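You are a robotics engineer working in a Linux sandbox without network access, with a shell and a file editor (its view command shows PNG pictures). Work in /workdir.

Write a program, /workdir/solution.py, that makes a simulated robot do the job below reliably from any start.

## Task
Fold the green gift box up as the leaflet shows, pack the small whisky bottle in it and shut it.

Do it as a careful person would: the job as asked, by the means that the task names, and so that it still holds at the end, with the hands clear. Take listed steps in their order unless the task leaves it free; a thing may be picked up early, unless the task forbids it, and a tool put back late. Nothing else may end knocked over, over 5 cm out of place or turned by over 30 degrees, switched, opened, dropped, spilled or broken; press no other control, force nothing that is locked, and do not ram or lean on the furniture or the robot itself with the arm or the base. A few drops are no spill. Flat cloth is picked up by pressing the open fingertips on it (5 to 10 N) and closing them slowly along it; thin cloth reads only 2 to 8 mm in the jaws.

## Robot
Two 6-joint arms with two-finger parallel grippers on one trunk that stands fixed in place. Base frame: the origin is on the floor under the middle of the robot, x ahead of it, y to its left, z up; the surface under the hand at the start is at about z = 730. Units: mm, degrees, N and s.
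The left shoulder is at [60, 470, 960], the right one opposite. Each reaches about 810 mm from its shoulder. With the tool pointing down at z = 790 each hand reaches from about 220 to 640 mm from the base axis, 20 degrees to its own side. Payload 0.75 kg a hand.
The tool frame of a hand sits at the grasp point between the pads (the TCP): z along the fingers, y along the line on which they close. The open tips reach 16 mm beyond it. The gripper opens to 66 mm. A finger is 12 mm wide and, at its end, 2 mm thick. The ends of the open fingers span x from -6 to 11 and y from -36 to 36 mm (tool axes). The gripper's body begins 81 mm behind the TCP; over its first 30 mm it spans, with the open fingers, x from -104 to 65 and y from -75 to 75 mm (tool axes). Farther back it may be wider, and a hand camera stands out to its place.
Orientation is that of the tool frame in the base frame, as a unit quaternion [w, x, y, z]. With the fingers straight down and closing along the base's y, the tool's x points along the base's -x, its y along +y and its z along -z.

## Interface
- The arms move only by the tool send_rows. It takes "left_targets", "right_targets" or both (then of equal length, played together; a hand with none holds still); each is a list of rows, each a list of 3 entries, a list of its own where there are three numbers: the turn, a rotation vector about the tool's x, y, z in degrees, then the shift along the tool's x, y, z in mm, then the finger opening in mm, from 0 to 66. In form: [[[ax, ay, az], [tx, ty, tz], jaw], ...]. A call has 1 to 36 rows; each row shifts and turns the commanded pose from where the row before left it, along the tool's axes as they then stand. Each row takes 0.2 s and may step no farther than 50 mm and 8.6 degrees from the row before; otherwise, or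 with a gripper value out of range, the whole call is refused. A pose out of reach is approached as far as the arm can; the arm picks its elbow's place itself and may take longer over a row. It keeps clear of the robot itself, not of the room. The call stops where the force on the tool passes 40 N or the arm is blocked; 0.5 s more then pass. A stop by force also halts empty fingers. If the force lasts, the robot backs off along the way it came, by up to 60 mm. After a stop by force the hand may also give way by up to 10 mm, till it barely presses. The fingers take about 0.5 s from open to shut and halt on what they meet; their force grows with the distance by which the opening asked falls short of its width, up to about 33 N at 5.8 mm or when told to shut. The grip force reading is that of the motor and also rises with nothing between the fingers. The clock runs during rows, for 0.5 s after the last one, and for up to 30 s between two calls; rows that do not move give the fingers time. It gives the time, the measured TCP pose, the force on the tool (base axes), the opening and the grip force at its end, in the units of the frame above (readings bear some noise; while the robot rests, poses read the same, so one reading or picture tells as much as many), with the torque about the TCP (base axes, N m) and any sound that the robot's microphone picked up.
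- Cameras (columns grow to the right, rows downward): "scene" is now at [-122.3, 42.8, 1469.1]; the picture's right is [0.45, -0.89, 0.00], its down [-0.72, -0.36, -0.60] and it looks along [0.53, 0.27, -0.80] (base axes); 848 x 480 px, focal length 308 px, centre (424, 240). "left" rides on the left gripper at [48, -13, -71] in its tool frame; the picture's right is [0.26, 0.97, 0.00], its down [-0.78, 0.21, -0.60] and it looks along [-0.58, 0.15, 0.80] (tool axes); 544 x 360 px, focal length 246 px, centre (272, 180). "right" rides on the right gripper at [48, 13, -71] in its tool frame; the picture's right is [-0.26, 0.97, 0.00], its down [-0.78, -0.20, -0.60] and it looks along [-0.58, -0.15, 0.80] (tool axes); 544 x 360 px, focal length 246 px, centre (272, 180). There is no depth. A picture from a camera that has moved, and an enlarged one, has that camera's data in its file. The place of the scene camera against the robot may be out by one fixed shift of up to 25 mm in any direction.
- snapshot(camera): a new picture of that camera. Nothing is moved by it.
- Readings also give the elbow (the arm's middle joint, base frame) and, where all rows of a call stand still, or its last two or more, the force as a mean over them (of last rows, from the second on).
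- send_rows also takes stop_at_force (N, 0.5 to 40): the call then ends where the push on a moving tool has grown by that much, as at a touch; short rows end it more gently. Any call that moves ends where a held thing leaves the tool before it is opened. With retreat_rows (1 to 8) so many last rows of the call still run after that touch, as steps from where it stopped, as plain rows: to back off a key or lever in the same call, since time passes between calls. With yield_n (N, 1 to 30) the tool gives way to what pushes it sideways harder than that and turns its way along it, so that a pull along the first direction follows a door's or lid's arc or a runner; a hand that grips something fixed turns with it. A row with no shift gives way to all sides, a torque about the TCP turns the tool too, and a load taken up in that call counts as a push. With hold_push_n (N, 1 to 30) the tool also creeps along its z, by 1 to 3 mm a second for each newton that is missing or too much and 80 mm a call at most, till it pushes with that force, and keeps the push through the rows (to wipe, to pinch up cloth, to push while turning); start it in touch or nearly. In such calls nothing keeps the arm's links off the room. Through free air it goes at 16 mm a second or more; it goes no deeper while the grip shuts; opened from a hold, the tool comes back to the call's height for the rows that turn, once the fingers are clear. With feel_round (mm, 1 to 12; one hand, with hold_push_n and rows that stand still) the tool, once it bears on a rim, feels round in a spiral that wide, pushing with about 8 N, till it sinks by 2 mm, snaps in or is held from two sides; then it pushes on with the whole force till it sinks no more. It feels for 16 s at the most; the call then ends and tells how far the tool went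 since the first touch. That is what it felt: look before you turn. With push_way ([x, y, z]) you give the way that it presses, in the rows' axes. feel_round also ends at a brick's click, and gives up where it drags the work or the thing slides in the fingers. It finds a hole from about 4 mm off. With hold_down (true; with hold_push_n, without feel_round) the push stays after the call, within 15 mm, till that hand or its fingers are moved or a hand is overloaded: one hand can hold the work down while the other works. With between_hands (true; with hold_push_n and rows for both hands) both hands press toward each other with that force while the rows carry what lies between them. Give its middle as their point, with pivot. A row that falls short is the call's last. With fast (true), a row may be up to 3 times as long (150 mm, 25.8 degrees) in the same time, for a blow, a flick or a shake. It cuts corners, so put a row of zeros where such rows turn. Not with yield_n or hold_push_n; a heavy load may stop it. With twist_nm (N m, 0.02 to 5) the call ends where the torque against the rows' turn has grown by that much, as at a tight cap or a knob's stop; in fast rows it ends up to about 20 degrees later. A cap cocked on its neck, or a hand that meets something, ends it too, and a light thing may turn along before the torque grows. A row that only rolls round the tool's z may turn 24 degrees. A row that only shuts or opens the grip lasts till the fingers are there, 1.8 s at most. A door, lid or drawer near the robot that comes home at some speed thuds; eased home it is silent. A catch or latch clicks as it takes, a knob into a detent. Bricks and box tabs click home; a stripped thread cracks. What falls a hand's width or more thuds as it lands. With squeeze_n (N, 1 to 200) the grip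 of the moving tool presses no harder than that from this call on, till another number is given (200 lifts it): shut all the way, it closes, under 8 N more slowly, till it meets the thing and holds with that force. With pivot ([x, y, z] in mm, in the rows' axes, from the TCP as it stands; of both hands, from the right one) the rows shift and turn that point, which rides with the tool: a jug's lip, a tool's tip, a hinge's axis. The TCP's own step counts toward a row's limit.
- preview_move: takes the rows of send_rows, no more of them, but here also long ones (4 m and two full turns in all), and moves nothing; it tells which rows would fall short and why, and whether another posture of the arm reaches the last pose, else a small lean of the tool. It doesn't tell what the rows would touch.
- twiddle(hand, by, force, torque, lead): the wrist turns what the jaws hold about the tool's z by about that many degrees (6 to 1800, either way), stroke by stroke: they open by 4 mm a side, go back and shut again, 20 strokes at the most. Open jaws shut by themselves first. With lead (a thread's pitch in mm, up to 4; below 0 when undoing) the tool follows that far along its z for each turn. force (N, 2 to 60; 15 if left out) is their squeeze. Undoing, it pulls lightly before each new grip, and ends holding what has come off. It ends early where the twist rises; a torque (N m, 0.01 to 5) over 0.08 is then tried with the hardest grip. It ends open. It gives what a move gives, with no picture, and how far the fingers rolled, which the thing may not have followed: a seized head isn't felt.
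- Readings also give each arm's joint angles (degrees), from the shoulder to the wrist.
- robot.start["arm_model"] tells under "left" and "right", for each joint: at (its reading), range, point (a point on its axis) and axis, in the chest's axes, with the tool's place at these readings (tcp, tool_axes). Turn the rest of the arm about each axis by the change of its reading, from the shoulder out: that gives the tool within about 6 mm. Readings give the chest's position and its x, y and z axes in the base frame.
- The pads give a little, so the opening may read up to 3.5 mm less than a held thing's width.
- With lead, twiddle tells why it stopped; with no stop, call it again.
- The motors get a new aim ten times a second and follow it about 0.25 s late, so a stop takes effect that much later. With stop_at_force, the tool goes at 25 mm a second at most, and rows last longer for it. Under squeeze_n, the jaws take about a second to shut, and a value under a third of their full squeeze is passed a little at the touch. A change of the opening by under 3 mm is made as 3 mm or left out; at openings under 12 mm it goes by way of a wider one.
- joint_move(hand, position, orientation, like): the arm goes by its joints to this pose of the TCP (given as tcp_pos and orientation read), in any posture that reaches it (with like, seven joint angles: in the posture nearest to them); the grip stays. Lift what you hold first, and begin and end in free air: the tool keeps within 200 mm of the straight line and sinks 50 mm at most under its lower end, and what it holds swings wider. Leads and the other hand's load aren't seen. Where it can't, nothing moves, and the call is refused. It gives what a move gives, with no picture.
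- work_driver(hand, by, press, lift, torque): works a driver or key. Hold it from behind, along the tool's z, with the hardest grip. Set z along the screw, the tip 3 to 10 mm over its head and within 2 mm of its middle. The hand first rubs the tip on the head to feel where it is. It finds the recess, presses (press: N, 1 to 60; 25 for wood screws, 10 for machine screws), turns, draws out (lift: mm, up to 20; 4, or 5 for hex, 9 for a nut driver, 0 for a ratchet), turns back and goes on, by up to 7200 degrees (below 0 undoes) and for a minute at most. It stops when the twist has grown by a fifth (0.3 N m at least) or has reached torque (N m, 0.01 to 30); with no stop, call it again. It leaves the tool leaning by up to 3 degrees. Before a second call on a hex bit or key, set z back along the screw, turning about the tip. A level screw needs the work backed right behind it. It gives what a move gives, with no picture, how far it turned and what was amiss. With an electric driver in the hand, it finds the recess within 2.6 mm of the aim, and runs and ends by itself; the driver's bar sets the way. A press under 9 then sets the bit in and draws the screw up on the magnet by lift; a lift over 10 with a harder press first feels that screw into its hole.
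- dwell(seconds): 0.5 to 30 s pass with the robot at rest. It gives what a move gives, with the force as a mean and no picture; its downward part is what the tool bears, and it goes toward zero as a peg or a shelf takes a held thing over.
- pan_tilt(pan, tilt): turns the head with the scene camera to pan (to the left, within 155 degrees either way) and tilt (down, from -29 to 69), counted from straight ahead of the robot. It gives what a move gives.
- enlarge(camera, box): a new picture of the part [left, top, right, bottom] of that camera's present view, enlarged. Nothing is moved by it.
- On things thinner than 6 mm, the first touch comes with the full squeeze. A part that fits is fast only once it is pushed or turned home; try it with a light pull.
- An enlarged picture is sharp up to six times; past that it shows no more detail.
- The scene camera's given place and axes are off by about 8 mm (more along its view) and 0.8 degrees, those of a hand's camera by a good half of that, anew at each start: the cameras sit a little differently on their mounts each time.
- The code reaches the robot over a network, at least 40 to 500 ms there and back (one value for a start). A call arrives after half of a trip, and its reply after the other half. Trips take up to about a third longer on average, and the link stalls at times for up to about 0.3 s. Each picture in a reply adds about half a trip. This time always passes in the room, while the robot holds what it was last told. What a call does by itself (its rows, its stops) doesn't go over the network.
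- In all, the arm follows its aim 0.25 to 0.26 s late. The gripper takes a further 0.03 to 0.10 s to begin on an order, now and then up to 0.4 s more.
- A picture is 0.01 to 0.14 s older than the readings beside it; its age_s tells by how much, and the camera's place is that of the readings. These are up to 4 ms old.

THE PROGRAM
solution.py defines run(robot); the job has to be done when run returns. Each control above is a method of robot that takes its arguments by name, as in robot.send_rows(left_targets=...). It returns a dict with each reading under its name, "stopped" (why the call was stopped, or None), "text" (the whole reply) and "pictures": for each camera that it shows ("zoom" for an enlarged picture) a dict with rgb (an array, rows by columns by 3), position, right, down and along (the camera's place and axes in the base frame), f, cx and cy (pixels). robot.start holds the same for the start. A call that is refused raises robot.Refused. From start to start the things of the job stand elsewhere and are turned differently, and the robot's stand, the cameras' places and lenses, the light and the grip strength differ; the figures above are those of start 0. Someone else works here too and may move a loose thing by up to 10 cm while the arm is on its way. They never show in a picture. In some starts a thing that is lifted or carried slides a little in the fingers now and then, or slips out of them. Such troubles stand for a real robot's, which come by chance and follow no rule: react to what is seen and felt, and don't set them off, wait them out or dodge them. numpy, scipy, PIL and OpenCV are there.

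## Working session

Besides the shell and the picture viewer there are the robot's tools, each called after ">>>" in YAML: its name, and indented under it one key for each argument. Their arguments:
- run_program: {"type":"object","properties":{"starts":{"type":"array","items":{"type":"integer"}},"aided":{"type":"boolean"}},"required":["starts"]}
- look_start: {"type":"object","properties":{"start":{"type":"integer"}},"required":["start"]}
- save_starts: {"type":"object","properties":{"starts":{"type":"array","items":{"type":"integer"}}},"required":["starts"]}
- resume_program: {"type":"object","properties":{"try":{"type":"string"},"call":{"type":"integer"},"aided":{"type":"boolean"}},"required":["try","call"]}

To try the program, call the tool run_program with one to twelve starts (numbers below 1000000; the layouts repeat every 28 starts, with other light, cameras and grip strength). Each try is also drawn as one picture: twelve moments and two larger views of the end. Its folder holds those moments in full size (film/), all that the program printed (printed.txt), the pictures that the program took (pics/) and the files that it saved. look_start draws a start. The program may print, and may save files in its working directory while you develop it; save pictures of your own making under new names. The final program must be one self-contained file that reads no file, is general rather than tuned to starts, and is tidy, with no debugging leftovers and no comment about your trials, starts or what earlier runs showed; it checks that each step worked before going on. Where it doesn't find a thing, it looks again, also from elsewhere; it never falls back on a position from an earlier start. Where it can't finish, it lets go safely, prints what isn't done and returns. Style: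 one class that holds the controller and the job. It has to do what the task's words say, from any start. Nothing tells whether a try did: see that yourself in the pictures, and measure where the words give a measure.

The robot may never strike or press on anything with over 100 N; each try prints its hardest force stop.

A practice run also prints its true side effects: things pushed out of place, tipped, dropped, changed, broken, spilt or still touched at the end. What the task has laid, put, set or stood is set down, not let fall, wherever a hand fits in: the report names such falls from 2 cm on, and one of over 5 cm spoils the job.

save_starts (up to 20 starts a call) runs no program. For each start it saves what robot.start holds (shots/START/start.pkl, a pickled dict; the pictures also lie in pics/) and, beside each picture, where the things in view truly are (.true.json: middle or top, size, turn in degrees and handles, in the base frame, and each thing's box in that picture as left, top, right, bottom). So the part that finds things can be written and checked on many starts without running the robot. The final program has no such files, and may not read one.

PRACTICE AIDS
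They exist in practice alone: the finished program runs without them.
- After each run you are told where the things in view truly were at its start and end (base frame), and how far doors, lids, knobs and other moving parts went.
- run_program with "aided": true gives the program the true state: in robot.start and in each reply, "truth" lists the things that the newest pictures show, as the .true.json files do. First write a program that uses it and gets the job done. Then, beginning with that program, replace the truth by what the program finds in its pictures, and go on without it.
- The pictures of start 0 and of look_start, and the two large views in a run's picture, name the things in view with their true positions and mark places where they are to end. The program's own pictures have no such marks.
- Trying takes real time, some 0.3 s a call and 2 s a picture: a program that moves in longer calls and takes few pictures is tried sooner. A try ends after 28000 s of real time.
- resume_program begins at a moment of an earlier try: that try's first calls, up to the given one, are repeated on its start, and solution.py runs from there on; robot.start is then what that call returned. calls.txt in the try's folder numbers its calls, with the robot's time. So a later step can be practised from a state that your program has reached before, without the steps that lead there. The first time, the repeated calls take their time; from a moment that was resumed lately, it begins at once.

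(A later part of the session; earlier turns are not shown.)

```bash
cd /workdir && cat src/35_bottle* src/50_sides* src/60_lid* src/70_job* src/99_run*
```

```text
    # ---------------------------------------------------------------- bottle

    def grasp(self, low, high):
        """Shuts the left hand on the bottle."""
        self.set_jaw("left", 0.)
        self.check_grasp(low, high)

    def check_grasp(self, low, high):
        if not low < self.now["left_grip_width"] < high:
            raise Failed("the bottle is not in the hand")

    def lay_bottle(self):
        """Moves the standing bottle into the open by its cap, takes it anew and lowers it over its bottom edge."""
        hand, heading = "left", -115.
        cap, axes = self.bottle[:3] + 49 * UP, lean(0, wrap(self.bottle[3] - heading, 180.) + heading)
        self.approach(hand, cap + 65 * UP, axes, 66., cap)
        self.grasp(18, 28)
        foot, ahead = np.array([440, self.place[1] / 2 + 238, TABLE]), lean(90, heading)[:, 2]
        self.play({hand: self.route(hand, dict(position=cap + 7 * UP, speed=3.),
                                    dict(position=foot + 122 * UP, axes=lean(0, heading), speed=15.),
                                    dict(position=foot + 115 * UP, speed=3.))}, carrying=True)
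        self.check_grasp(18, 28)
        self.set_jaw(hand, 50.)

        def lowered(angle, jaw):
            axes = lean(50 - angle, heading)
            cap = foot + 13 * ahead + turn(cross(UP, ahead) * angle) @ (123 * UP - 13 * ahead)
            return cap + 6 * axes[:, 2], axes, jaw, np.zeros(3)

        self.go(hand, *lowered(0, 50.)[:3])
        self.settle(hand, within=1.5)
        self.grasp(18, 28)
        self.play({hand: [lowered(angle, 0.) for angle in np.r_[0:88:4, 88, 90, 90]]}, free=False, carrying=True)
        self.set_jaw(hand, 44.)
        self.go(hand, self.arm[hand].goal[0] + 30 * ahead + 90 * UP, free=False, speed=12.)

    def move_bottle(self, goal, heading, *waypoints):
        """Takes the lying bottle across its width and carries it, low, to above `goal`; gives how it lies in the hand."""
        hand, facing = "left", wrap(self.bottle[3] + 90, 180.) - 90
        grip = np.r_[self.bottle[:2], TABLE + 5] - 14 * lean(90, self.bottle[3])[:, 2]
        self.approach(hand, grip + 110 * UP, lean(0, facing), 66., grip + 32 * UP)
        self.go(hand, grip, speed=6., free=False)
        self.grasp(52, 61)
        heading += self.bottle[3] - facing
        axes, offset = lean(0, heading + facing - self.bottle[3]), -14 * lean(90, heading)[:, 2] - 10 * UP
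        legs = [dict(position=point + offset, axes=axes, speed=15.) for point in (*waypoints, goal)]
        self.play({hand: self.route(hand, dict(position=grip + 12 * UP, speed=4.), *legs)}, carrying=True)
        self.check_grasp(52, 61)
        self.bottle = np.r_[goal, heading, 90]

    def set_down(self, middle):
        """Lowers the bottle in the hand till its middle is at this point, and lets go."""
        hand = "left"
        end = self.arm[hand].goal[0] + middle - self.bottle[:3]
        self.play({hand: self.route(hand, dict(position=[*end[:2], self.arm[hand].goal[0][2]], speed=4.),
                                    dict(position=end + 7 * UP, speed=7.), dict(position=end - UP, speed=3.))}, free=False)
        self.set_jaw(hand, 66.)
        self.bottle[:3] = middle
        self.go(hand, end + 60 * UP, speed=10., free=False)

    def lay_by(self):
        if self.bottle[4] == 0:
            self.lay_bottle()
            self.find_bottle()
        if self.bottle[4]:
            self.move_bottle(self.siding + 12 * UP, -90)
            self.set_down(self.siding)

    def pack_bottle(self):
        self.square_up()
        self.find_bottle()
        if not self.bottle[4]:
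            raise Failed("the bottle has been stood up")
        self.move_bottle(self.at(0, -2, 71), self.box[2], self.at(-185, 10, 30), self.at(-160, -2, 71))
        self.check_held()
        match, pose = fit_bottle([self.look_at_box()], self.bottle)
        if match > BOTTLE_SEEN:
            self.bottle[:3] += self.way(np.clip((pose - self.bottle)[:3] @ self.way(1, 0, 0), -20, 20), 0, 0)
        self.set_down(self.at(0, -2, 15 + CARD))
        self.withdraw("left", (-30, -10, 50))

    # ---------------------------------------------------------------- ears and side walls

    def fold_flap(self, hand, crease, outward, inward, axes, sweep, gap, force=0., speed=7.):
        """Sweeps a flap round its crease with one finger and pinches it toward the panel it hangs on till `gap` is left.

        `sweep` lists that finger's places along `outward` (the flat flap) and `inward` (the way it folds)."""
        def place(out, ahead, jaw=None):
            jaw = jaw or max(ahead + 9, 14.)
            return dict(position=crease + out * outward + (ahead - jaw / 2) * inward, jaw=jaw)

        start = place(*sweep[0])["position"]
        self.approach(hand, start - 70 * axes[:, 2] + 50 * UP, axes, 14., start - 35 * axes[:, 2] + 10 * UP, start)
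        legs = [dict(place(out, ahead), speed=speed, push=force * (ahead > 0) * unit(out * inward - ahead * outward))
                for out, ahead in sweep[1:]]
        self.play({hand: self.route(hand, *legs)}, free=False)
        out, ahead = sweep[-1]
        self.play({hand: self.route(hand, *[place(out, ahead + f * (gap - .8 - ahead), (ahead + 9) * (1 - f) + f * gap)
                                            for f in (.25, .5, .75, 1, 1, 1)])}, free=False)
        self.play({hand: self.route(hand, dict(place(out, ahead), speed=4.), dict(place(22, ahead), speed=8.))}, free=False)

    def fold_ears(self, hand, holder, gap):
        """Folds in the ears on one side. The finger follows each ear's end, which would else jam on it."""
        side = SIDE[hand]
        sweep = [(22, -42), (26, -32), (33, -18), (36, -5), (33, 8), (28, 19), (17, 29), (0, 33), (-20, 32)]
        self.hold(holder, -147 * side, 0, self.aimed(28, 90 - 90 * side), jaw=66., watch=True)
        for wall, end in ("front", -1), ("back", 1):
            if self.crease[f"{hand} {wall} ear"] < SQUARE[0]:
                self.check_held()
                crease = self.spot(wall, side * 78.4, end * 67.2, 0, self.crease) - self.way(0, end * CARD / 2, 0)
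                self.fold_flap(hand, crease, self.way(side, 0, 0), self.way(0, -end, 0), self.aimed(54, 90 + 90 * side),
                               sweep, gap)
                self.crease[f"{hand} {wall} ear"] = 87
                self.withdraw(hand, (side * 28, 0, 50), (side * 10, 0, 20))
        self.withdraw(holder, (-side * 10, 0, 40))

    def roll_side(self, hand, holder):
        """Raises a side flap with one finger and rolls it in over the ears, while the other finger backs the outer wall."""
        def place(x, z, tilt=0., jaw=0., push=0.):
            """Path entry with the inner finger's tip at (x, z); as it comes upright, the hand leans away from the lid."""
            axes = turn(self.way(0, side * tilt, 0)) @ self.aimed(np.interp(tilt, [6, 21, 45], [30, 17, 3]), 90)
            across = self.way(side * np.cos(np.radians(tilt)), 0, -np.sin(np.radians(tilt)))
            return self.at(side * x, -5, z) + across * jaw / 2, axes, jaw, push * UP

        def raising(angle):
            flap, back = (np.array([np.cos(a), np.sin(a)]) for a in np.radians([angle, max(angle, 61)]))
            return place(*[80.8, .8] + 87.8 * flap - np.interp(angle, [17, 60], [24, 16]) * back + back[::-1] * [3, -3], 48)

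        side, outer = SIDE[hand], self.crease[f"{hand} outer"]
        self.square_up()
        down = self.pinch_front(holder)
        if self.crease[f"{hand} top"] + self.crease[f"{hand} inner"] < 45 or outer < 25:
            lift = 44 if outer < 25 else 0
            self.go(holder, down + lift * UP, speed=6., free=False)
            begin = max(outer - 15, 17)
            under, axes = raising(begin)[:2]
            self.approach(hand, under + self.way(side * 65, 0, 100), axes, 0., under + self.way(side * 16, 0, 3))
            self.go(hand, under, speed=6., free=False)
            path = [raising(angle) for angle in np.arange(begin, 91, 6)] + [place(75, 73, 48, 14), place(66, 69, 48, 26)]
        else:                                                       # the flap is curled already and has sprung back
            start, axes, jaw, _ = place(88, 64, 45, 50)
            self.approach(hand, start + self.way(side * 45, 0, 80), axes, jaw, start)
            path = [place(78, 65, 45, 47), place(67, 65, 45, 42)]
        self.go(holder, down, push=-3 * UP, speed=6.)
        self.play({hand: path + [place(*entry) for entry in (
            (57, 62, 45, 37), (54, 58, 39, 38), (52, 54, 33, 38), (50, 49.5, 27, 37), (49, 45, 21, 36, -1),
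            (49, 40.5, 16, 35, -2), (49.5, 36, 12, 34, -2), (50.5, 32, 9, 33, -3), (51, 28, 6, 33, -3), (52, 23, 3, 32, -3),
            (54, 19, 0, 31, -2), (56, 17, 0, 29, -1), (58, 16, 0, 27, -1), (59, 16, 0, 26, -1))]})
        self.crease.update({f"{hand} {name}": 90 for name in ("outer", "top", "inner")})
        clicks = self.clicks
        for squeeze in 10, 14, 18, 14:                              # pinch the double wall, then push its tab into the slot
            self.go(hand, place(61, 18, 0, 24)[0], jaw=24., free=False)
            self.play({hand: [place(x, 18) for x in (74, 76, 78, 78, 78)]}, free=False)
            self.play({hand: [place(78, z, 0, 0, -push * squeeze) for z, push in (
                (18, 0), (18, 0), (17, .3), (15, .6), (13, .8), (11, 1), (9, 1), (9, 1))]}, squeeze_n=squeeze)
            self.play({hand: [place(78, 9)] * 3 + [place(61, 12, 0, 24)] * 3}, free=False, squeeze_n=200)
            if self.clicks > clicks:
                self.latched.add(hand)
                break
        self.withdraw(hand, (0, -23, 40), (side * 50, -10, 30))
        self.release(holder, (-side * 10, 0, 40), (-side * 30, 0, 40))

    # ---------------------------------------------------------------- lid

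    def on_lid(self, x, along, out, angle):
        """Point `along` mm from the lid's crease and `out` mm off its outer face."""
        return self.spot("lid", x, 93 + along, out, {"back": self.crease["back"], "lid": angle})

    def fold_wing(self, hand, holder, gap):
        """Folds a wing in while the other hand holds the lid upright and presses the box on the table through it."""
        side, upright = SIDE[hand], 90 - self.crease["back"]
        grip, axes = self.on_lid(side * 28, 86, -CARD / 2, self.crease["lid"]), self.aimed(35, 90 - side * 90)
        self.pinch(holder, grip, axes, (-side * 55, 0, 78), watch=True)
        self.go(holder, self.on_lid(side * 28, 86, -CARD / 2, upright), push=-12 * UP, speed=5.)
        self.crease["lid"] = upright
        self.check_held()
        sweep = [(26, -12), (26, -1), (26, 7), (23, 15), (18, 21), (11, 26), (3, 27), (-5, 26), (-14, 21)]
        self.fold_flap(hand, self.on_lid(side * 72.6, 58, -CARD / 2, upright), self.way(side, 0, 0), self.way(0, -1, 0),
                       self.aimed(62, 90 + 90 * side), sweep, gap, force=1.5, speed=4.)
        self.crease[f"{hand} wing"] = 87
        self.withdraw(hand, (side * 25, 0, 8), (side * 40, 0, 30))
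        self.go(holder, push=-UP)
        self.release(holder, (-side * 20, 0, 30), (-side * 40, 0, 45))

    def fold_tuck(self, peak, back):
        """Takes the tuck flap by its edge, bends it forward to `peak` and the lid back, so that the bottle can go in."""
        def place(lid, tuck, force=0.):
            point = self.spot("tuck", 28, 218, -CARD / 2, {"back": self.crease["back"], "lid": lid, "tuck": tuck})
            axes = turn(self.way(lid + tuck, 0, 0)) @ self.aimed(np.interp(lid + tuck, [0, 28], [27, 5]), 180)
            return point, axes, 0., force * unit(self.at(28, 51, 20) - point)

        hand, begin = "right", (self.crease["lid"], self.crease["tuck"], 0)
        self.pinch("left", self.at(-78.4, -8, 26), self.aimed(48, 90), (-30, -50, 75), (0, -20, 35), watch=True)
        self.check_held()
        grip, axes = place(*begin)[:2]
        self.pinch(hand, grip, axes, self.local(grip - 60 * axes[:, 2]) - self.local(grip))
        stages = [(begin[0] + 4, 22, 1), (-15, 60, 2.5), (-45, peak - 10, 3.5), (back, peak, 3.5)]
        stages = [begin] + [stage for stage in stages if stage[1] > begin[1] + 8]
        self.play({hand: [place(*entry) for a, b in zip(stages, stages[1:]) for entry in np.linspace(a, b, 7)[1:]]}, free=False)
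        rest = .47 * back, .54 * peak, 0
        self.play({hand: [place(*entry) for entry in np.linspace(stages[-1], rest, 9)[1:]]}, free=False)
        self.crease.update(lid=rest[0], tuck=rest[1])
        self.release(hand, (3, -10, 22), (20, -25, 30))
        self.release("left", (0, -20, 35), (-40, -30, 40))

    def shut_lid(self):
        """Swings the lid down under one finger while the other steers the tuck flap in behind the front wall."""
        def swinging(lid, off=0.):
            """Path entry with the rear finger behind the lid's top."""
            axes = self.aimed(np.interp(lid, [-15, 45], [28, 0]), 180)
            tip = self.on_lid(0, 99.3, 1 + off, lid) + self.way(*turn([max(lid, 0), 0, 0]) @ [0, 0, -13])
            return tip + self.way(0, -28, 0), axes, 56., self.way(0, -1, -1) * max(lid, 0) / 80

        def steering(lid, tuck, force=0., off=0.):
            """Path entry with one fingertip on the lid and the other on the tuck flap."""
            angles = {"back": self.crease["back"], "lid": lid, "tuck": tuck}
            upper, lower = self.on_lid(0, 78, 1, lid), self.spot("tuck", 0, 213, 1.5 + off, angles)
            across = self.local(upper) - self.local(lower)
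            axes = turn(self.way(np.degrees(np.arctan2(across[2], across[1])), 0, 0)) @ self.aimed(0, 180)
            push = self.way(*fold(angles)["tuck"][0][:, 2]) * force - np.interp(lid, [57, 70], [1, 3]) * UP
            return (upper + lower) / 2, axes, np.linalg.norm(across) - 1.5, push

        hand, rest = "right", self.crease["tuck"]
        start, axes, jaw, _ = swinging(self.crease["lid"], 8)
        self.approach(hand, start - 80 * axes[:, 2], axes, jaw, start, watch=True)
        self.play({hand: [swinging(lid) for lid in np.linspace(self.crease["lid"], 54, 16)]}, free=False)
        self.check_followed(hand, "the lid does not come down")
        self.crease["lid"] = 54
        self.check_held()
        self.hold("left", -6, 59, self.aimed(36, -28, 180), jaw=0., force=10., height=0.)
        path = self.line(hand, *steering(57, rest, 0, 4)[:3], speed=6., ease=False)
        self.play({hand: path + [steering(*entry) for entry in np.linspace((58, rest, 0), (62, 112, 1.5), 12)]}, free=False)
        self.check_followed(hand, "the tuck flap does not fold")
        self.play({hand: [steering(lid, np.interp(lid, [68, 78], [112, 104]), 1.5) for lid in range(63, 79, 2)]}, free=False)
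        self.check_followed(hand, "the tuck flap does not go in")
        self.bear(hand, -UP, within=2.)
        _, axes, jaw, push = self.line(hand, push=self.arm[hand].push)[-1]
        tilt, path = np.degrees(np.arccos(-axes[2, 2])), []
        for f, lid in zip(np.r_[np.linspace(.1, 1, 10), 1, 1, 1, 1], np.r_[np.linspace(77, 83, 10), 86, 89, 91, 92]):
            across = turn([tilt * (1 - f), 0, 0])                   # the front finger rolls off as the rear one presses home
            position = self.on_lid(0, 78 + 8 * f, 1, lid) - self.way(*across[:, 1]) * (jaw + 10 * f) / 2
            path.append((position, turn(self.way(tilt * (1 - f), 0, 0)) @ self.aimed(0, 180), jaw + 10 * f,
                         push * max(1 - 2 * f, 0) + min(2 * f, 1) * (push[2] - (lid - 77) / 5) * UP))
        self.play({hand: path}, free=False)
        self.crease.update(lid=90, tuck=90)
        self.withdraw(hand, (0, -8, 35), (0, -20, 40))
        self.withdraw("left", (-12, 15, 25), (-30, 10, 50))

    # ---------------------------------------------------------------- the job

    def ensure(self, what, step, look, done, tries=4):
        """Repeats a step, which is told the number of the attempt, until a look afterwards shows it done."""
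        for attempt in range(tries):
            if done():
                break
            try:
                step(attempt)
            except (Failed, self.robot.Refused) as trouble:
                print(f"{what}: {trouble}")
                self.let_go()
            look()
        if not done():
            raise Failed(f"{what} did not come right")

    def bring(self, wanted, step, also=(), tries=4):
        """Repeats a step until the creases in `wanted` rest within their ranges; those in `also` are measured with them."""
        def in_place(attempt):
            self.square_up()
            step(attempt)

        ranges = {name: SWEEP[name.split()[-1]] for name in (*wanted, *also)}
        self.ensure(" and ".join(wanted), in_place, lambda: self.locate(ranges, HANDS),
                    lambda: all(low <= self.crease[name] <= high for name, (low, high) in wanted.items()), tries)

    def prepare(self):
        """Measures the robot, lays the bottle by and slides the blank to where both hands can work on it."""
        self.call("pan_tilt", pan=-5, tilt=55)
        self.stand_aside(*HANDS)
        self.locate()
        self.calibrate(190)
        self.find_bottle()
        self.place = work_spot(self.overview, self.bottle)
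        self.siding = np.array([max(self.place[0] + 165, 548), self.place[1] + 228, TABLE + 15])
        self.ensure("laying the bottle by", lambda _: self.lay_by(), self.find_bottle,
                    lambda: self.bottle[4] and np.linalg.norm(self.bottle[:3] - self.siding) < 20)
        self.stand_aside("left")
        self.locate()
        self.square_up(7.)
        self.stand_aside(*HANDS)
        self.locate()
        self.calibrate(110)

    def raise_walls(self):
        self.bring({"front": SQUARE}, lambda n: self.fold_front(162 + 3 * n), ["left front ear", "right front ear"])
        self.bring({"back": (28, 110)}, lambda _: self.lift_back(), ["lid", "front"])
        self.bring({"back": SQUARE}, lambda n: self.bend_back(160 + 3 * n), ["lid", "front", "left back ear", "right back ear"])

    def fold_all_ears(self):
        self.place = np.array([EASY_PLACE[0], self.place[1]])
        for hand, holder in HANDS[::-1], HANDS:
            self.bring({f"{hand} {wall} ear": SQUARE for wall in ("front", "back")},
                       lambda n: self.fold_ears(hand, holder, 10. - 2 * n), ["front", "back"])

    def roll_sides(self):
        for hand, holder in HANDS[::-1], HANDS:
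            names = [f"{hand} {name}" for name in ("outer", "top", "inner")]
            self.ensure(f"the {hand} side wall", lambda _: self.roll_side(hand, holder),
                        lambda: self.locate({name: SWEEP[name.split()[-1]] for name in names}, HANDS),
                        lambda: hand in self.latched and self.crease[names[0]] > 78)
            self.crease.update(dict.fromkeys(names + [f"{hand} front ear", f"{hand} back ear", "front", "back"], 90))

    def fold_lid_flaps(self):
        self.place = np.array(EASY_PLACE)
        self.locate({"lid": SWEEP["lid"]}, HANDS)
        for hand, holder in HANDS[::-1], HANDS:
            self.bring({f"{hand} wing": (84, 104)}, lambda n: self.fold_wing(hand, holder, 4.5 - n), ["lid"])
        self.bring({"lid": (-55, -22), "tuck": (42, 80)}, lambda n: self.fold_tuck(106 + 4 * n, -70))

    def pack(self):
        def look():
            self.locate()
            match, self.bottle = fit_bottle([self.seen], np.r_[self.at(0, 0, 15 + CARD), self.bottle[3], 90])
            self.packed = match > BOTTLE_SEEN and (np.abs(self.local(self.bottle[:3])[:2]) < [9, 22]).all()

        self.ensure("packing the bottle", lambda _: self.pack_bottle(), look, lambda: self.packed)

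    def shut(self):
        self.bring({"lid": (85, 100)}, lambda _: self.shut_lid(), ["tuck"])

    def run(self):
        steps = {"make room": self.prepare, "raise the front and back walls": self.raise_walls,
                 "fold the ears in": self.fold_all_ears, "roll the side walls in": self.roll_sides,
                 "fold the wings and the tuck flap": self.fold_lid_flaps, "pack the bottle": self.pack, "shut the lid": self.shut}
        try:
            for name in list(steps):
                steps[name]()
                del steps[name]
            print("The box is folded, packed and shut.")
        except (Failed, self.robot.Refused) as trouble:
            print(f"Stopped: {trouble}. Not done: {', '.join(steps)}.")
            self.let_go()


def run(robot):
    GiftBoxJob(robot).run()
```

```bash
cd /workdir && cat src/20_looks*
```

```text
    # ---------------------------------------------------------------- cameras

    def camera(self, source, told, errors):
        """True place and axes of a camera, from what it tells (for a hand: the joint angles) and from its errors."""
        if source == "scene":
            return told[0] + errors[:3], turn(errors[3:]) @ told[1]
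        tip, tool = self.chain(source, told + errors[:6])[:2]
        place, axes = self.arm[source].lens
        return tip + tool @ (place + errors[6:9]) + errors[12:], tool @ turn(errors[9:12]) @ axes

    def corrected(self, source, picture):
        view = view_of(picture)
        view.source, view.told = source, (view.position, view.axes)
        if source != "scene":
            place, axes = self.arm[source].lens
            tool = view.axes @ axes.T
            view.told = self.solve(source, view.position - tool @ place, tool, self.joints(source))[0]
        view.position, view.axes = self.camera(source, view.told, self.errors[source])
        return view

    def sighting(self, view):
        """Pose of the flat blank as one picture has it, with its weight, or None."""
        state = search(view, self.state(), self.box[2] + np.arange(-9, 10, 3))
        state, covariance, agreeing = fit([view], state, np.r_[30, 30, 10, 30, 6, 6, np.zeros(len(CREASES))], (20, 14, 9, 5, 3, 3))
        if agreeing < 90:
            return None
        rot, shift = (part[0] for part in placed(state))
        order = np.ix_(*[[0, 1, 3, 4, 5, 2]] * 2)
        return SimpleNamespace(
            source=view.source, told=view.told, rot=view.axes.T @ rot, shift=(shift - view.position) @ view.axes, agreeing=agreeing,
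            weight=np.linalg.inv(np.linalg.cholesky(covariance[order] + np.diag([.3, .3, .3, .08, .08, .08]) ** 2)))

    def adjust(self):
        """Finds the errors of arms and cameras that make all sightings agree; each batch saw the blank in one place."""
        spread = np.concatenate([*ERROR_SPREAD.values()])

        def split(values):
            return dict(zip(ERROR_SPREAD, np.split(values[:len(spread)], [15, 30]))), values[len(spread):].reshape(-1, 3)

        def misfit(values):
            errors, poses = split(values)
            parts = [values[:len(spread)] / spread]
            for (_, batch), (x, y, yaw) in zip(self.sightings, poses):
                for seen in batch:
                    position, axes = self.camera(seen.source, seen.told, errors[seen.source])
                    tilt = np.degrees(cv2.Rodrigues(axes @ seen.rot @ turn([0, 0, -yaw]))[0].ravel())
                    parts.append(seen.weight @ np.r_[position + axes @ seen.shift - [x, y, TABLE], tilt])
            return np.concatenate(parts)

        begin = np.concatenate([*self.errors.values()] + [pose for pose, _ in self.sightings])
        result = least_squares(misfit, least_squares(misfit, begin, max_nfev=5).x, loss="cauchy", f_scale=3., max_nfev=12)
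        self.errors, poses = split(result.x)
        self.box = poses[-1]
        for hand, arm in self.arm.items():
            arm.offset, arm.shift = self.errors[hand][:6], self.errors[hand][12:]
            arm.goal = self.pose(hand)
        return result

    def state(self):
        return np.r_[self.box, 0, 0, 0, [self.crease[name] for name in CREASES]]

    def look(self, source, middle=None, width=232):
        """New picture of a camera; that of the scene camera is enlarged round a point, if one is given."""
        if middle is None:
            return self.corrected(source, self.call("snapshot", camera=source)["pictures"][source])
        size = np.array([width, width * 480 // 848])
        corner = np.clip(project(self.overview, middle) - size / 2, 0, [848, 480] - size).astype(int)
        box = [*corner.tolist(), *(corner + size).tolist()]
        return self.corrected(source, self.call("enlarge", camera=source, box=box)["pictures"]["zoom"])

    def look_at_box(self):
        corners = np.concatenate(faces(placed(self.state())))
        return self.look("scene", (corners.min(axis=0) + corners.max(axis=0)) / 2)

    def locate(self, ranges=None, hands=()):
        """Finds where the box stands, and the angles of the creases that `ranges` names; gives how far it has moved."""
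        ranges, before = ranges or {}, self.box
        spread = np.r_[12, 12, 6, 0, 0, 0, [8. if name in ranges else 1. for name in CREASES]]
        for attempt in range(3):
            if attempt == 2 or before is None:
                self.overview = self.look("scene")
                self.box = np.array([400., 0., 0.]) if self.box is None else self.box
                self.box = search(self.overview, self.state(), range(-180, 180, 6))[:3]
            views = [self.look_at_box()] + [self.look(hand) for hand in (HANDS if attempt else hands)]
            near = fit(views, self.state(), spread)[0]
            anywhere = fit(views, search(views[0], self.state(), self.box[2] + np.arange(-30, 31, 5)), spread)[0]
            state = anywhere if likeness(views[0], anywhere) > likeness(views[0], near) + 400 else near
            state = scan(views, state, ranges)
            state, covariance, agreeing = fit(views, state, np.r_[spread[:6], np.sqrt(spread[6:])], (8, 5, 3, 3))
            moved = np.linalg.norm(state[:2] - self.box[:2])
            self.box, self.seen = state[:3], views[0]
            if agreeing > 90 and np.diag(covariance)[:3].max() < 1.5 and moved < 40:
                self.crease.update({name: state[6 + CREASES.index(name)] for name in ranges})
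                return 0. if before is None else np.linalg.norm((self.box - before)[:2]) + 2 * abs(wrap(self.box[2] - before[2]))
        self.box = before
        raise Failed("the box is not to be seen")

    def check_still(self):
        """Fails if the box no longer stands where it was last found."""
        view = self.look_at_box()
        found = search(view, self.state(), self.box[2] + np.arange(-40, 41, 8))
        if likeness(view, found) > likeness(view, self.state()) + 2000:
            raise Failed("the box has been moved")

    def find_bottle(self):
        """Finds the bottle and makes sure of it from above, with the left hand's camera and the scene camera together."""
        axes = lean(0, -90)
        for source in "scene", "scene", "left", "right":
            guess = search_bottle([self.look(source)])
            for _ in range(3):
                if guess is None:
                    break
                above = self.within_reach("left", np.r_[guess[:2], TABLE + 195] + 45 * axes[:, 0], axes)
                self.play({"left": self.swing("left", above, axes, 66.)})
                self.bottle = search_bottle([self.look("scene", guess[:3], 170), self.look("left")])
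                if self.bottle is not None and np.linalg.norm((self.bottle - guess)[:2]) < 25:
                    return
                guess = self.bottle
            self.stand_aside(*HANDS)
        raise Failed("the bottle is not to be seen")

    def stand_aside(self, *hands):
        self.play({hand: self.swing(hand, np.array([330., -390. * SIDE[hand], TABLE + 290]), lean(5, 30 * SIDE[hand]), 66.)
                   for hand in hands})

    def calibrate(self, height):
        """Has every camera look at the flat blank, the hands from several sides, and works out the errors of the readings."""
        for _ in range(3):
            batch = [self.sighting(self.seen)]
            for hand, side in SIDE.items():
                for tilt, heading, roll in ((38, 120, 180), (40, 120, 90), (30, 0, 135), (38, 30, -90), (20, 0, 45)):
                    axes = lean(tilt, heading * side, roll * side)
                    sight = axes @ turn([0, -20, 0]) @ UP
                    tip = self.at(0, 42, 0) - axes @ self.arm[hand].lens[0]
                    tip += sight * (TABLE + height - tip[2]) / sight[2]
                    position = self.within_reach(hand, tip, axes)
                    if position is not None:
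                        self.play({hand: self.swing(hand, position, axes, 66.)})
                        batch.append(self.sighting(self.look(hand)))
                self.stand_aside(hand)
            batch = [seen for seen in batch if seen]
            if self.locate() < 1.5 and all(sum(seen.source == hand for seen in batch) > 2 for hand in HANDS):
                self.sightings.append((self.box, batch))
                self.adjust()
                self.overview = self.look("scene")
                return
        raise Failed("the hands' cameras do not see the blank lie still")
```

```bash
cd /workdir && cat build.sh && cat dev/e35.py dev/e39.py && ls dev && cat dev/devkit.py 2>/dev/null | head -150
```

```text
#!/bin/bash
# ./build.sh dev/exp.py  -> solution.py with dev helpers;  ./build.sh final -> clean program
cd /workdir
if [ "$1" = final ]; then cat src/*.py > solution.py; else cat $(ls src/*.py | grep -v 99_) dev/devbase.py "$@" > solution.py; fi
python3 -m py_compile solution.py
def run(robot):
    j=Dev(robot); j.VERBOSE=('fold_front','lift_back','bend_back','fold_ears','roll_side','fold_wing','fold_tuck','pack_bottle','shut_lid','slide_box'); j.stages()
def run(robot):
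    j=Dev.load(robot,'/workdir/runs/051_start4/state_340.pkl'); j.overview=j.look('scene')
    j.VERBOSE=('fold_wing','fold_tuck','shut_lid'); j.stages('fold_lid_flaps')
blank.py
devbase.py
dry.py
e1.py
e10.py
e11.py
e12.py
e13.py
e14.py
e15.py
e16.py
e17.py
e18.py
e19.py
e2.py
e20.py
e21.py
e22.py
e23.py
e24.py
e25.py
e26.py
e27.py
e28.py
e29.py
e3.py
e30.py
e31.py
e32.py
e33.py
e34.py
e35.py
e36.py
e37.py
e38.py
e39.py
e4.py
e40.py
e5.py
e6.py
e7.py
e8.py
e9.py
fr.py
fr2.py
fr3.py
fr4.py
fr5.py
hand.py
jf.py
kin.py
lib0.py
mont.py
off.py
s15.py
stubs.py
sub.py
t1.py
t2.py
t3.py
t4.py
t5.py
t6.py
t7.py
v0.py
v1.py
v10.py
v2.py
v3.py
v4.py
v5.py
v6.py
v7.py
v8.py
v9.py
vis.py
```

```bash
cd /workdir && grep -n "==" runs/056_start2/log.txt | head -30; sed -n '/== front/,$p' runs/056_start2/log.txt | head -70 | cut -c1-260
```

```text
5:#36 == laying the bottle by 0
9:#63 == placing the box 0
11:#72 == placing the box 1
16:#117 == front 0
52:#173 == front 1
85:#223 == front 2
121:#278 == front 3
#117 == front 0
#123 go press  l at [-17.4  28.4   8. ] miss [-1.4  0.4  0.7] E [ 2.   1.1 -9.6] w 34.6
#124 go press  l at [-17.2  28.1   7.8] miss [-1.2  0.1  0.5] E [ -0.3  -0.1 -17.7] w 34.2
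#125 box [388.4 -26.9 -93.5] err [1.  0.2 0. ] |  
#128 pry fold_front  r at [ 29.  -42.5  28.9] miss [ 3.  14.2  2.8] E [ 0.2 -1.3 -0.9] w 59.7
#129 box [389.3 -26.6 -93. ] err [0.9 0.3 0. ] front:0/0 |  
#130 pry fold_front  r at [ 27.4 -69.    9.3] miss [ 1.4 -1.5 -0.8] E [-0.8  0.6 -0.1] w 59.7
#131 settle pry  r at [ 26.2 -67.6   9.3] miss [ 0.2 -0.2 -0.8] E [ 0.2 -0.1  0.8] w 59.7
#133 pry fold_front  r at [ 30.3 -43.1  28.7] miss [ 4.3 13.7  2.6] E [-0.5 -0.9 -1.2] w 59.7
#134 box [389.6 -26.6 -92.9] err [1.2 0.2 0.1] front:-0/0 |  
#135 pry fold_front  r at [ 25.1 -67.5  12. ] miss [-0.9  0.   1.9] E [-0.3  0.3 -2. ] w 59.7
#136 settle pry  r at [ 25.  -67.6  11.4] miss [-1.  -0.1  1.3] E [-0.1  0.2 -1.2] w 59.7
#138 pry fold_front  r at [ 29.2 -42.   29.3] miss [ 3.2 14.7  3.2] E [ 0.1 -1.3 -1.2] w 59.7
#139 box [390.1 -26.5 -92.7] err [1.1 0.2 0. ] front:0/0 |  
#140 pry fold_front  r at [ 25.8 -68.5  11.5] miss [-0.2 -1.   1.4] E [-0.7  0.7 -1.9] w 59.7
#142 pry fold_front  r at [ 28.4 -41.9  29.9] miss [ 2.4 14.9  3.8] E [ 0.4 -1.4 -1.5] w 59.7
#143 box [390.7 -26.4 -92.4] err [1.  0.2 0.1] front:0/0 |  
#144 pry fold_front  r at [ 23.8 -67.7  12.4] miss [-2.2 -0.2  2.3] E [ 0.2  0.2 -1.9] w 59.7
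#145 settle pry  r at [ 25.2 -66.4  11.8] miss [-0.8  1.1  1.7] E [-0.1 -0.1 -1.5] w 59.7
#146 settle pry  r at [ 26.4 -66.8  10.2] miss [0.4 0.7 0.1] E [-0.1 -0.1 -0.1] w 59.7
#148 pry fold_front  r at [ 30.4 -42.2  28.9] miss [ 4.4 14.5  2.8] E [-0.4 -1.1 -1.2] w 59.7
#149 box [391.1 -26.3 -92.2] err [1.  0.2 0.2] front:0/0 |  
#150 pry fold_front  r at [ 24.8 -68.7  11.1] miss [-1.2 -1.2  1. ] E [-0.   0.4 -1. ] w 59.7
#151 settle pry  r at [ 26.3 -66.3  11.2] miss [0.3 1.1 1.1] E [-0.4 -0.  -1.2] w 59.7
#153 pry fold_front  r at [ 30.4 -42.8  28.7] miss [ 4.4 13.9  2.6] E [-0.4 -1.  -1.1] w 59.7
#154 box [391.4 -26.5 -92.1] err [1.  0.2 0.1] front:0/0 |  
#155 pry fold_front  r at [ 24.6 -68.   12.7] miss [-1.4 -0.5  2.6] E [-0.5  0.6 -2.7] w 59.7
#156 settle pry  r at [ 25.5 -67.5  11.2] miss [-0.5 -0.   1.1] E [-0.2  0.2 -1.1] w 59.7
#158 pry fold_front  r at [ 29.5 -42.5  28.7] miss [ 3.5 14.2  2.6] E [ 0.2 -1.3 -0.6] w 59.7
#159 box [391.5 -26.4 -92. ] err [1.2 0.2 0.1] front:0/0 |  
#160 pry fold_front  r at [ 24.6 -67.8  12.8] miss [-1.4 -0.3  2.7] E [-0.4  0.5 -2.8] w 59.7
#161 settle pry  r at [ 24.9 -67.9  11.5] miss [-1.1 -0.4  1.4] E [-0.1  0.3 -1.3] w 59.7
#163 pry fold_front  r at [ 30.6 -42.6  28. ] miss [ 4.6 14.1  1.9] E [-0.2 -1.2 -0.3] w 59.7
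#164 box [391.7 -26.4 -92. ] err [1.1 0.2 0.1] front:-0/0 |  
front: no finger got under the front wall
#173 box [390.8 -25.5 -92. ] err [0.5 0.3 0.1] front:1/nan lfe:-1/0 rfe:0/0 |  
#173 == front 1
#175 go press  l at [-17.3  28.2   7.9] miss [-1.3  0.2  0.5] E [ 1.9  1.1 -9.5] w 34.6
#176 go press  l at [-16.9  28.1   7.8] miss [-0.9  0.1  0.5] E [ -0.4  -0.2 -17.7] w 34.2
#177 box [391.6 -26.1 -92.1] err [1.  0.3 0. ] |  
#181 pry fold_front  r at [ 30.1 -42.7  28.6] miss [ 4.1 14.   2.5] E [-0.1 -1.2 -0.8] w 59.7
#182 box [391.9 -26.1 -91.9] err [1.  0.4 0. ] front:0/0 |  
#183 pry fold_front  r at [ 24.4 -68.6  11.8] miss [-1.6 -1.1  1.7] E [-0.1  0.5 -1.7] w 59.7
#184 settle pry  r at [ 26.1 -66.4  11.2] miss [0.1 1.1 1.1] E [-0.3 -0.  -1.1] w 59.7
#186 pry fold_front  r at [ 29.6 -42.3  29.4] miss [ 3.6 14.4  3.3] E [-0.1 -1.2 -1.4] w 59.7
#187 box [392.3 -26.1 -91.7] err [1.1 0.3 0.1] front:0/0 |  
#188 pry fold_front  r at [ 25.7 -67.4  11.8] miss [-0.3  0.1  1.7] E [-0.6  0.4 -1.9] w 59.7
#190 pry fold_front  r at [ 30.5 -42.4  28.3] miss [ 4.5 14.3  2.2] E [-0.2 -1.3 -0.5] w 59.7
#191 box [392.4 -26.1 -91.6] err [ 0.8  0.4 -0. ] front:0/0 |  
#192 pry fold_front  r at [ 24.  -67.8  12.5] miss [-2.  -0.3  2.4] E [ 0.   0.3 -2.2] w 59.7
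#193 settle pry  r at [ 26.  -66.8  11. ] miss [-0.   0.7  0.9] E [-0.2  0.  -0.9] w 59.7
#195 pry fold_front  r at [ 29.2 -42.3  29.5] miss [ 3.2 14.4  3.4] E [ 0.1 -1.3 -1.3] w 59.7
#196 box [392.7 -26.1 -91.6] err [1.  0.4 0. ] front:0/0 |  
#197 pry fold_front  r at [ 25.7 -67.5  11. ] miss [-0.3  0.   0.9] E [-0.2  0.2 -1. ] w 59.7
#199 pry fold_front  r at [ 30.2 -42.5  28.9] miss [ 4.2 14.2  2.8] E [-0.2 -1.2 -1.1] w 59.7
#200 box [393.3 -26.1 -91.3] err [1.1 0.2 0.1] front:0/0 |  
#201 pry fold_front  r at [ 26.9 -68.4  10.4] miss [ 0.9 -0.9  0.3] E [-0.8  0.6 -1. ] w 59.7
#203 pry fold_front  r at [ 28.7 -41.9  30. ] miss [ 2.7 14.8  3.9] E [ 0.4 -1.4 -1.5] w 59.7
#204 box [394.5 -25.7 -90.6] err [0.9 0.3 0. ] front:0/0 |  
#205 pry fold_front  r at [ 25.5 -67.4  11.7] miss [-0.5  0.1  1.6] E [-0.4  0.3 -1.7] w 59.7
#207 pry fold_front  r at [ 29.4 -42.5  30. ] miss [ 3.4 14.2  3.9] E [-0.1 -1.1 -1.9] w 59.7
#208 box [394.8 -25.7 -90.6] err [1.1 0.3 0.1] front:-0/0 |  
#209 pry fold_front  r at [ 24.1 -67.   13.1] miss [-1.9  0.5  3. ] E [-0.1  0.3 -2.7] w 59.7
#210 settle pry  r at [ 24.4 -67.1  12.1] miss [-1.6  0.4  2. ] E [ 0.1  0.1 -1.7] w 59.7
#211 settle pry  r at [ 27.1 -68.3  10.1] miss [ 1.1 -0.8  0. ] E [-0.8  0.5 -0.7] w 59.7
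#213 pry fold_front  r at [ 29.8 -43.3  28.9] miss [ 3.8 13.4  2.8] E [-0.1 -1.1 -0.9] w 59.7
#214 box [395.6 -25.6 -90.1] err [0.9 0.3 0.1] front:0/0 |  
front: no finger got under the front wall
#223 box [395.1 -25.5 -90.1] err [0.6 0.4 0.2] front:1/nan lfe:-1/0 rfe:0/0 |  
#223 == front 2
```

```bash
cd /workdir && cat dev/devbase.py; ls runs/056_start2 runs/056_start2/pics | head -80
```

```text
import pickle, builtins, time
np.set_printoptions(precision=1,suppress=True,linewidth=200)
_LOG=open('log.txt','w')
def print(*a,**k): builtins.print(*a,**k,file=_LOG,flush=True)
L,R='left','right'; _JL=[]
def _name(t): return t['name'][15:].replace(' wall top',' top').replace(' wall','').replace(' lid wing',' wing').replace(' flap','')
def _short(n): return n if ' ' not in n else ''.join(w[0] for w in n.split())
class Dev(GiftBoxJob):
    def new_arm(s,*a): A=super().new_arm(*a); A.v2=1; return A
    ncall=0; shift=np.zeros(3); _old={}
    def call(s,control,**a):
        r=super().call(control,**a); s.ncall+=1
        for l in r.get('text','').split('\n'):
            if any(w in l for w in('sound','click','thud','short','heard','crack','slid','clear')): print('  !!',s.ncall,l[:160])
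        if r.get('stopped'): print('  !! stopped',s.ncall,r['stopped'][:160])
        return r
    def angles(s): return {_name(t):t['now'] for t in s.now.get('truth',[]) if 'now' in t and 'gift' in t['name']}
    def thing(s,word):
        for t in s.now.get('truth',[]):
            if t['name'].endswith(word): return (*t['centre'],t['yaw'],t['tilt'])
    def brief(s,*keys):
        o=s.angles(); old=s._old; s._old={**old,**o}
        return ' '.join(f'{_short(k)}={v:.0f}' for k,v in sorted(o.items()) if k in keys or abs(v-old.get(k,0))>2)
    def truepose(s):
        a=s.angles(); pl=fold(a); A=[];B=[]
        for t in s.now.get('truth',[]):
            if 'now' in t and 'gift' in t['name']:
                n=_name(t); p=PANELS[n][0]; ok=True
                while p!='floor': ok&=p in a; p=PANELS[p][0]
                if ok: A.append((pl[n][0]@[*PANELS[n][1],.8]+pl[n][1])[:2]); B.append(t['pivot'][:2])
        if len(A)<3: return np.full(3,np.nan)
        A=np.array(A)@[1,1j];B=np.array(B)@[1,1j]
        y=np.angle(((B-B.mean())*(A-A.mean()).conj()).sum()); c=B.mean()-np.exp(1j*y)*A.mean()
        return np.array([c.real,c.imag,np.degrees(y)])
    def locate(s,ranges=None,hands=()):
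        n=s.ncall; m=super().locate(ranges,hands); a=s.angles(); e=s.box-s.truepose(); e[2]=wrap(e[2])
        print(f'#{s.ncall} box',s.box,'err',e,*[f'{_short(k)}:{s.crease[k]:.0f}/{a.get(k,np.nan):.0f}' for k in ranges or()],'|',s.brief(),f'({s.ncall-n} looks)' if s.ncall-n>1+len(hands) else ''); return m
    def find_bottle(s):
        n=s.ncall; super().find_bottle(); t=s.thing('bottle'); print(f'#{s.ncall} bottle',s.bottle,'true',t,f'({s.ncall-n} calls)' if s.ncall-n>4 else '')
    VERBOSE=()
    def play(s,paths,*a,**k):
        import sys; f=sys._getframe(); names=[]
        while f: names.append(f.f_code.co_name); f=f.f_back
        loud=[n for n in names if n in s.VERBOSE] and not {'approach','withdraw'}&set(names)
        q0={h:s.joints(h) for h in paths}
        super().play(paths,*a,**k)
        for h in paths:
            A=s.arm[h]; q=s.joints(h); _JL.append(dict(n=s.ncall,h=h,q0=q0[h],q=q,goal=A.q.copy(),way=A.way.copy(),sent=s.solve(h,*A.sent,q)[0],push=A.push.copy(),free=k.get('free',a[0] if a else True),by=names[1:5],miss=s.miss(h),doubt=A.doubt,F=s.now.get(h+'_force')))
        if loud:
            for h in paths: s.show(h,' '.join(n for n in names[1:3] if n[0]!='<')+' '+s.brief())
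    def ensure(s,what,step,look,done,tries=4):
        def logged(n):
            print(f'#{s.ncall} == {what} {n}'); s.save(f'{s.ncall}',False); step(n)
        super().ensure(what,logged,look,done,tries)
    def stages(s,first='prepare',last='shut'):
        S=['prepare','raise_walls','fold_all_ears','roll_sides','fold_lid_flaps','pack','shut']
        try:
            for n in S[S.index(first):S.index(last)+1]: getattr(s,n)()
            print('END OK',s.ncall,'t',s.now.get('time'),{_short(k):round(v) for k,v in s._old.items()})
        except (Failed,s.robot.Refused) as e: print('END FAILED',n,e); s.let_go()
        s.save('end',False)
    def adjust(s):
        r=super().adjust(); print('cal',s.box,[len(b) for _,b in s.sightings],'rms max',np.sqrt((r.fun[36:].reshape(-1,6)**2).mean(1)).max().round(1),*[e[:6].round(1).tolist() for e in list(s.errors.values())[:2]]); return r
    def peek(s,tag="",P=None,w=190):
        s.look('scene',s.at(0,0,30) if P is None else P,w); print(f'#{s.ncall}',tag,s.brief())
    def show(s,h,tag=''):
        R=turn([0,0,s.box[2]])
        print(f'#{s.ncall}',tag,h[0],'at',s.local(s.pose(h)[0]),'miss',s.miss(h)@R,'E',s.effort(h)@R,'w',s.now[h+'_grip_width'])
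    def save(s,name,tell=True):
        d={k:v for k,v in s.__dict__.items() if k not in('robot',)}; d['now']={k:v for k,v in s.now.items() if k!='pictures'}
        for k in('overview','seen'): d[k]=SimpleNamespace(**{a:b for a,b in vars(d[k]).items() if np.size(b[0] if isinstance(b,tuple) else b)<99})
        pickle.dump(_JL,open('joints.pkl','wb')); pickle.dump(d,open(f'state_{name}.pkl','wb')); tell and print('saved',name,'at call',s.ncall,'t',s.now.get('time'))
    @classmethod
    def load(cls,robot,path):
        s=cls.__new__(cls); s.__dict__.update(pickle.load(open(path,'rb'))); s.robot=robot; s.now.update(robot.start)
        s.__dict__.setdefault('siding',np.array([548.,200,745]))
        for h,A in s.arm.items():
            if not hasattr(A,'v2'): A.doubt=5.; A.sent=s.command(h,s.joints(h)); A.v2=1
        return s
def quiet(j):
    j.call('pan_tilt',pan=-120,tilt=-20); j.call('snapshot',camera='scene')
runs/056_start2:
calls.txt
film
film.png
joints.pkl
log.txt
pics
printed.txt
solution.py
state_117.pkl
state_173.pkl
state_223.pkl
state_278.pkl
state_36.pkl
state_63.pkl
state_72.pkl
state_end.pkl

runs/056_start2/pics:
000_left.json
000_left.png
000_right.json
000_right.png
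000_scene.json
000_scene.png
003_scene.json
003_scene.png
004_zoom.json
004_zoom.png
007_left.json
007_left.png
009_left.json
009_left.png
013_left.json
013_left.png
016_left.json
016_left.png
019_left.json
019_left.png
023_right.json
023_right.png
026_right.json
026_right.png
029_right.json
029_right.png
031_right.json
031_right.png
034_right.json
034_right.png
037_zoom.json
037_zoom.png
038_scene.json
038_scene.png
039_scene.json
039_scene.png
041_zoom.json
041_zoom.png
042_left.json
042_left.png
045_zoom.json
045_zoom.png
046_left.json
046_left.png
060_scene.json
060_scene.png
062_zoom.json
062_zoom.png
063_left.json
063_left.png
073_scene.json
073_scene.png
075_zoom.json
075_zoom.png
076_left.json
076_left.png
078_zoom.json
078_zoom.png
083_zoom.json
083_zoom.png
089_zoom.json
```

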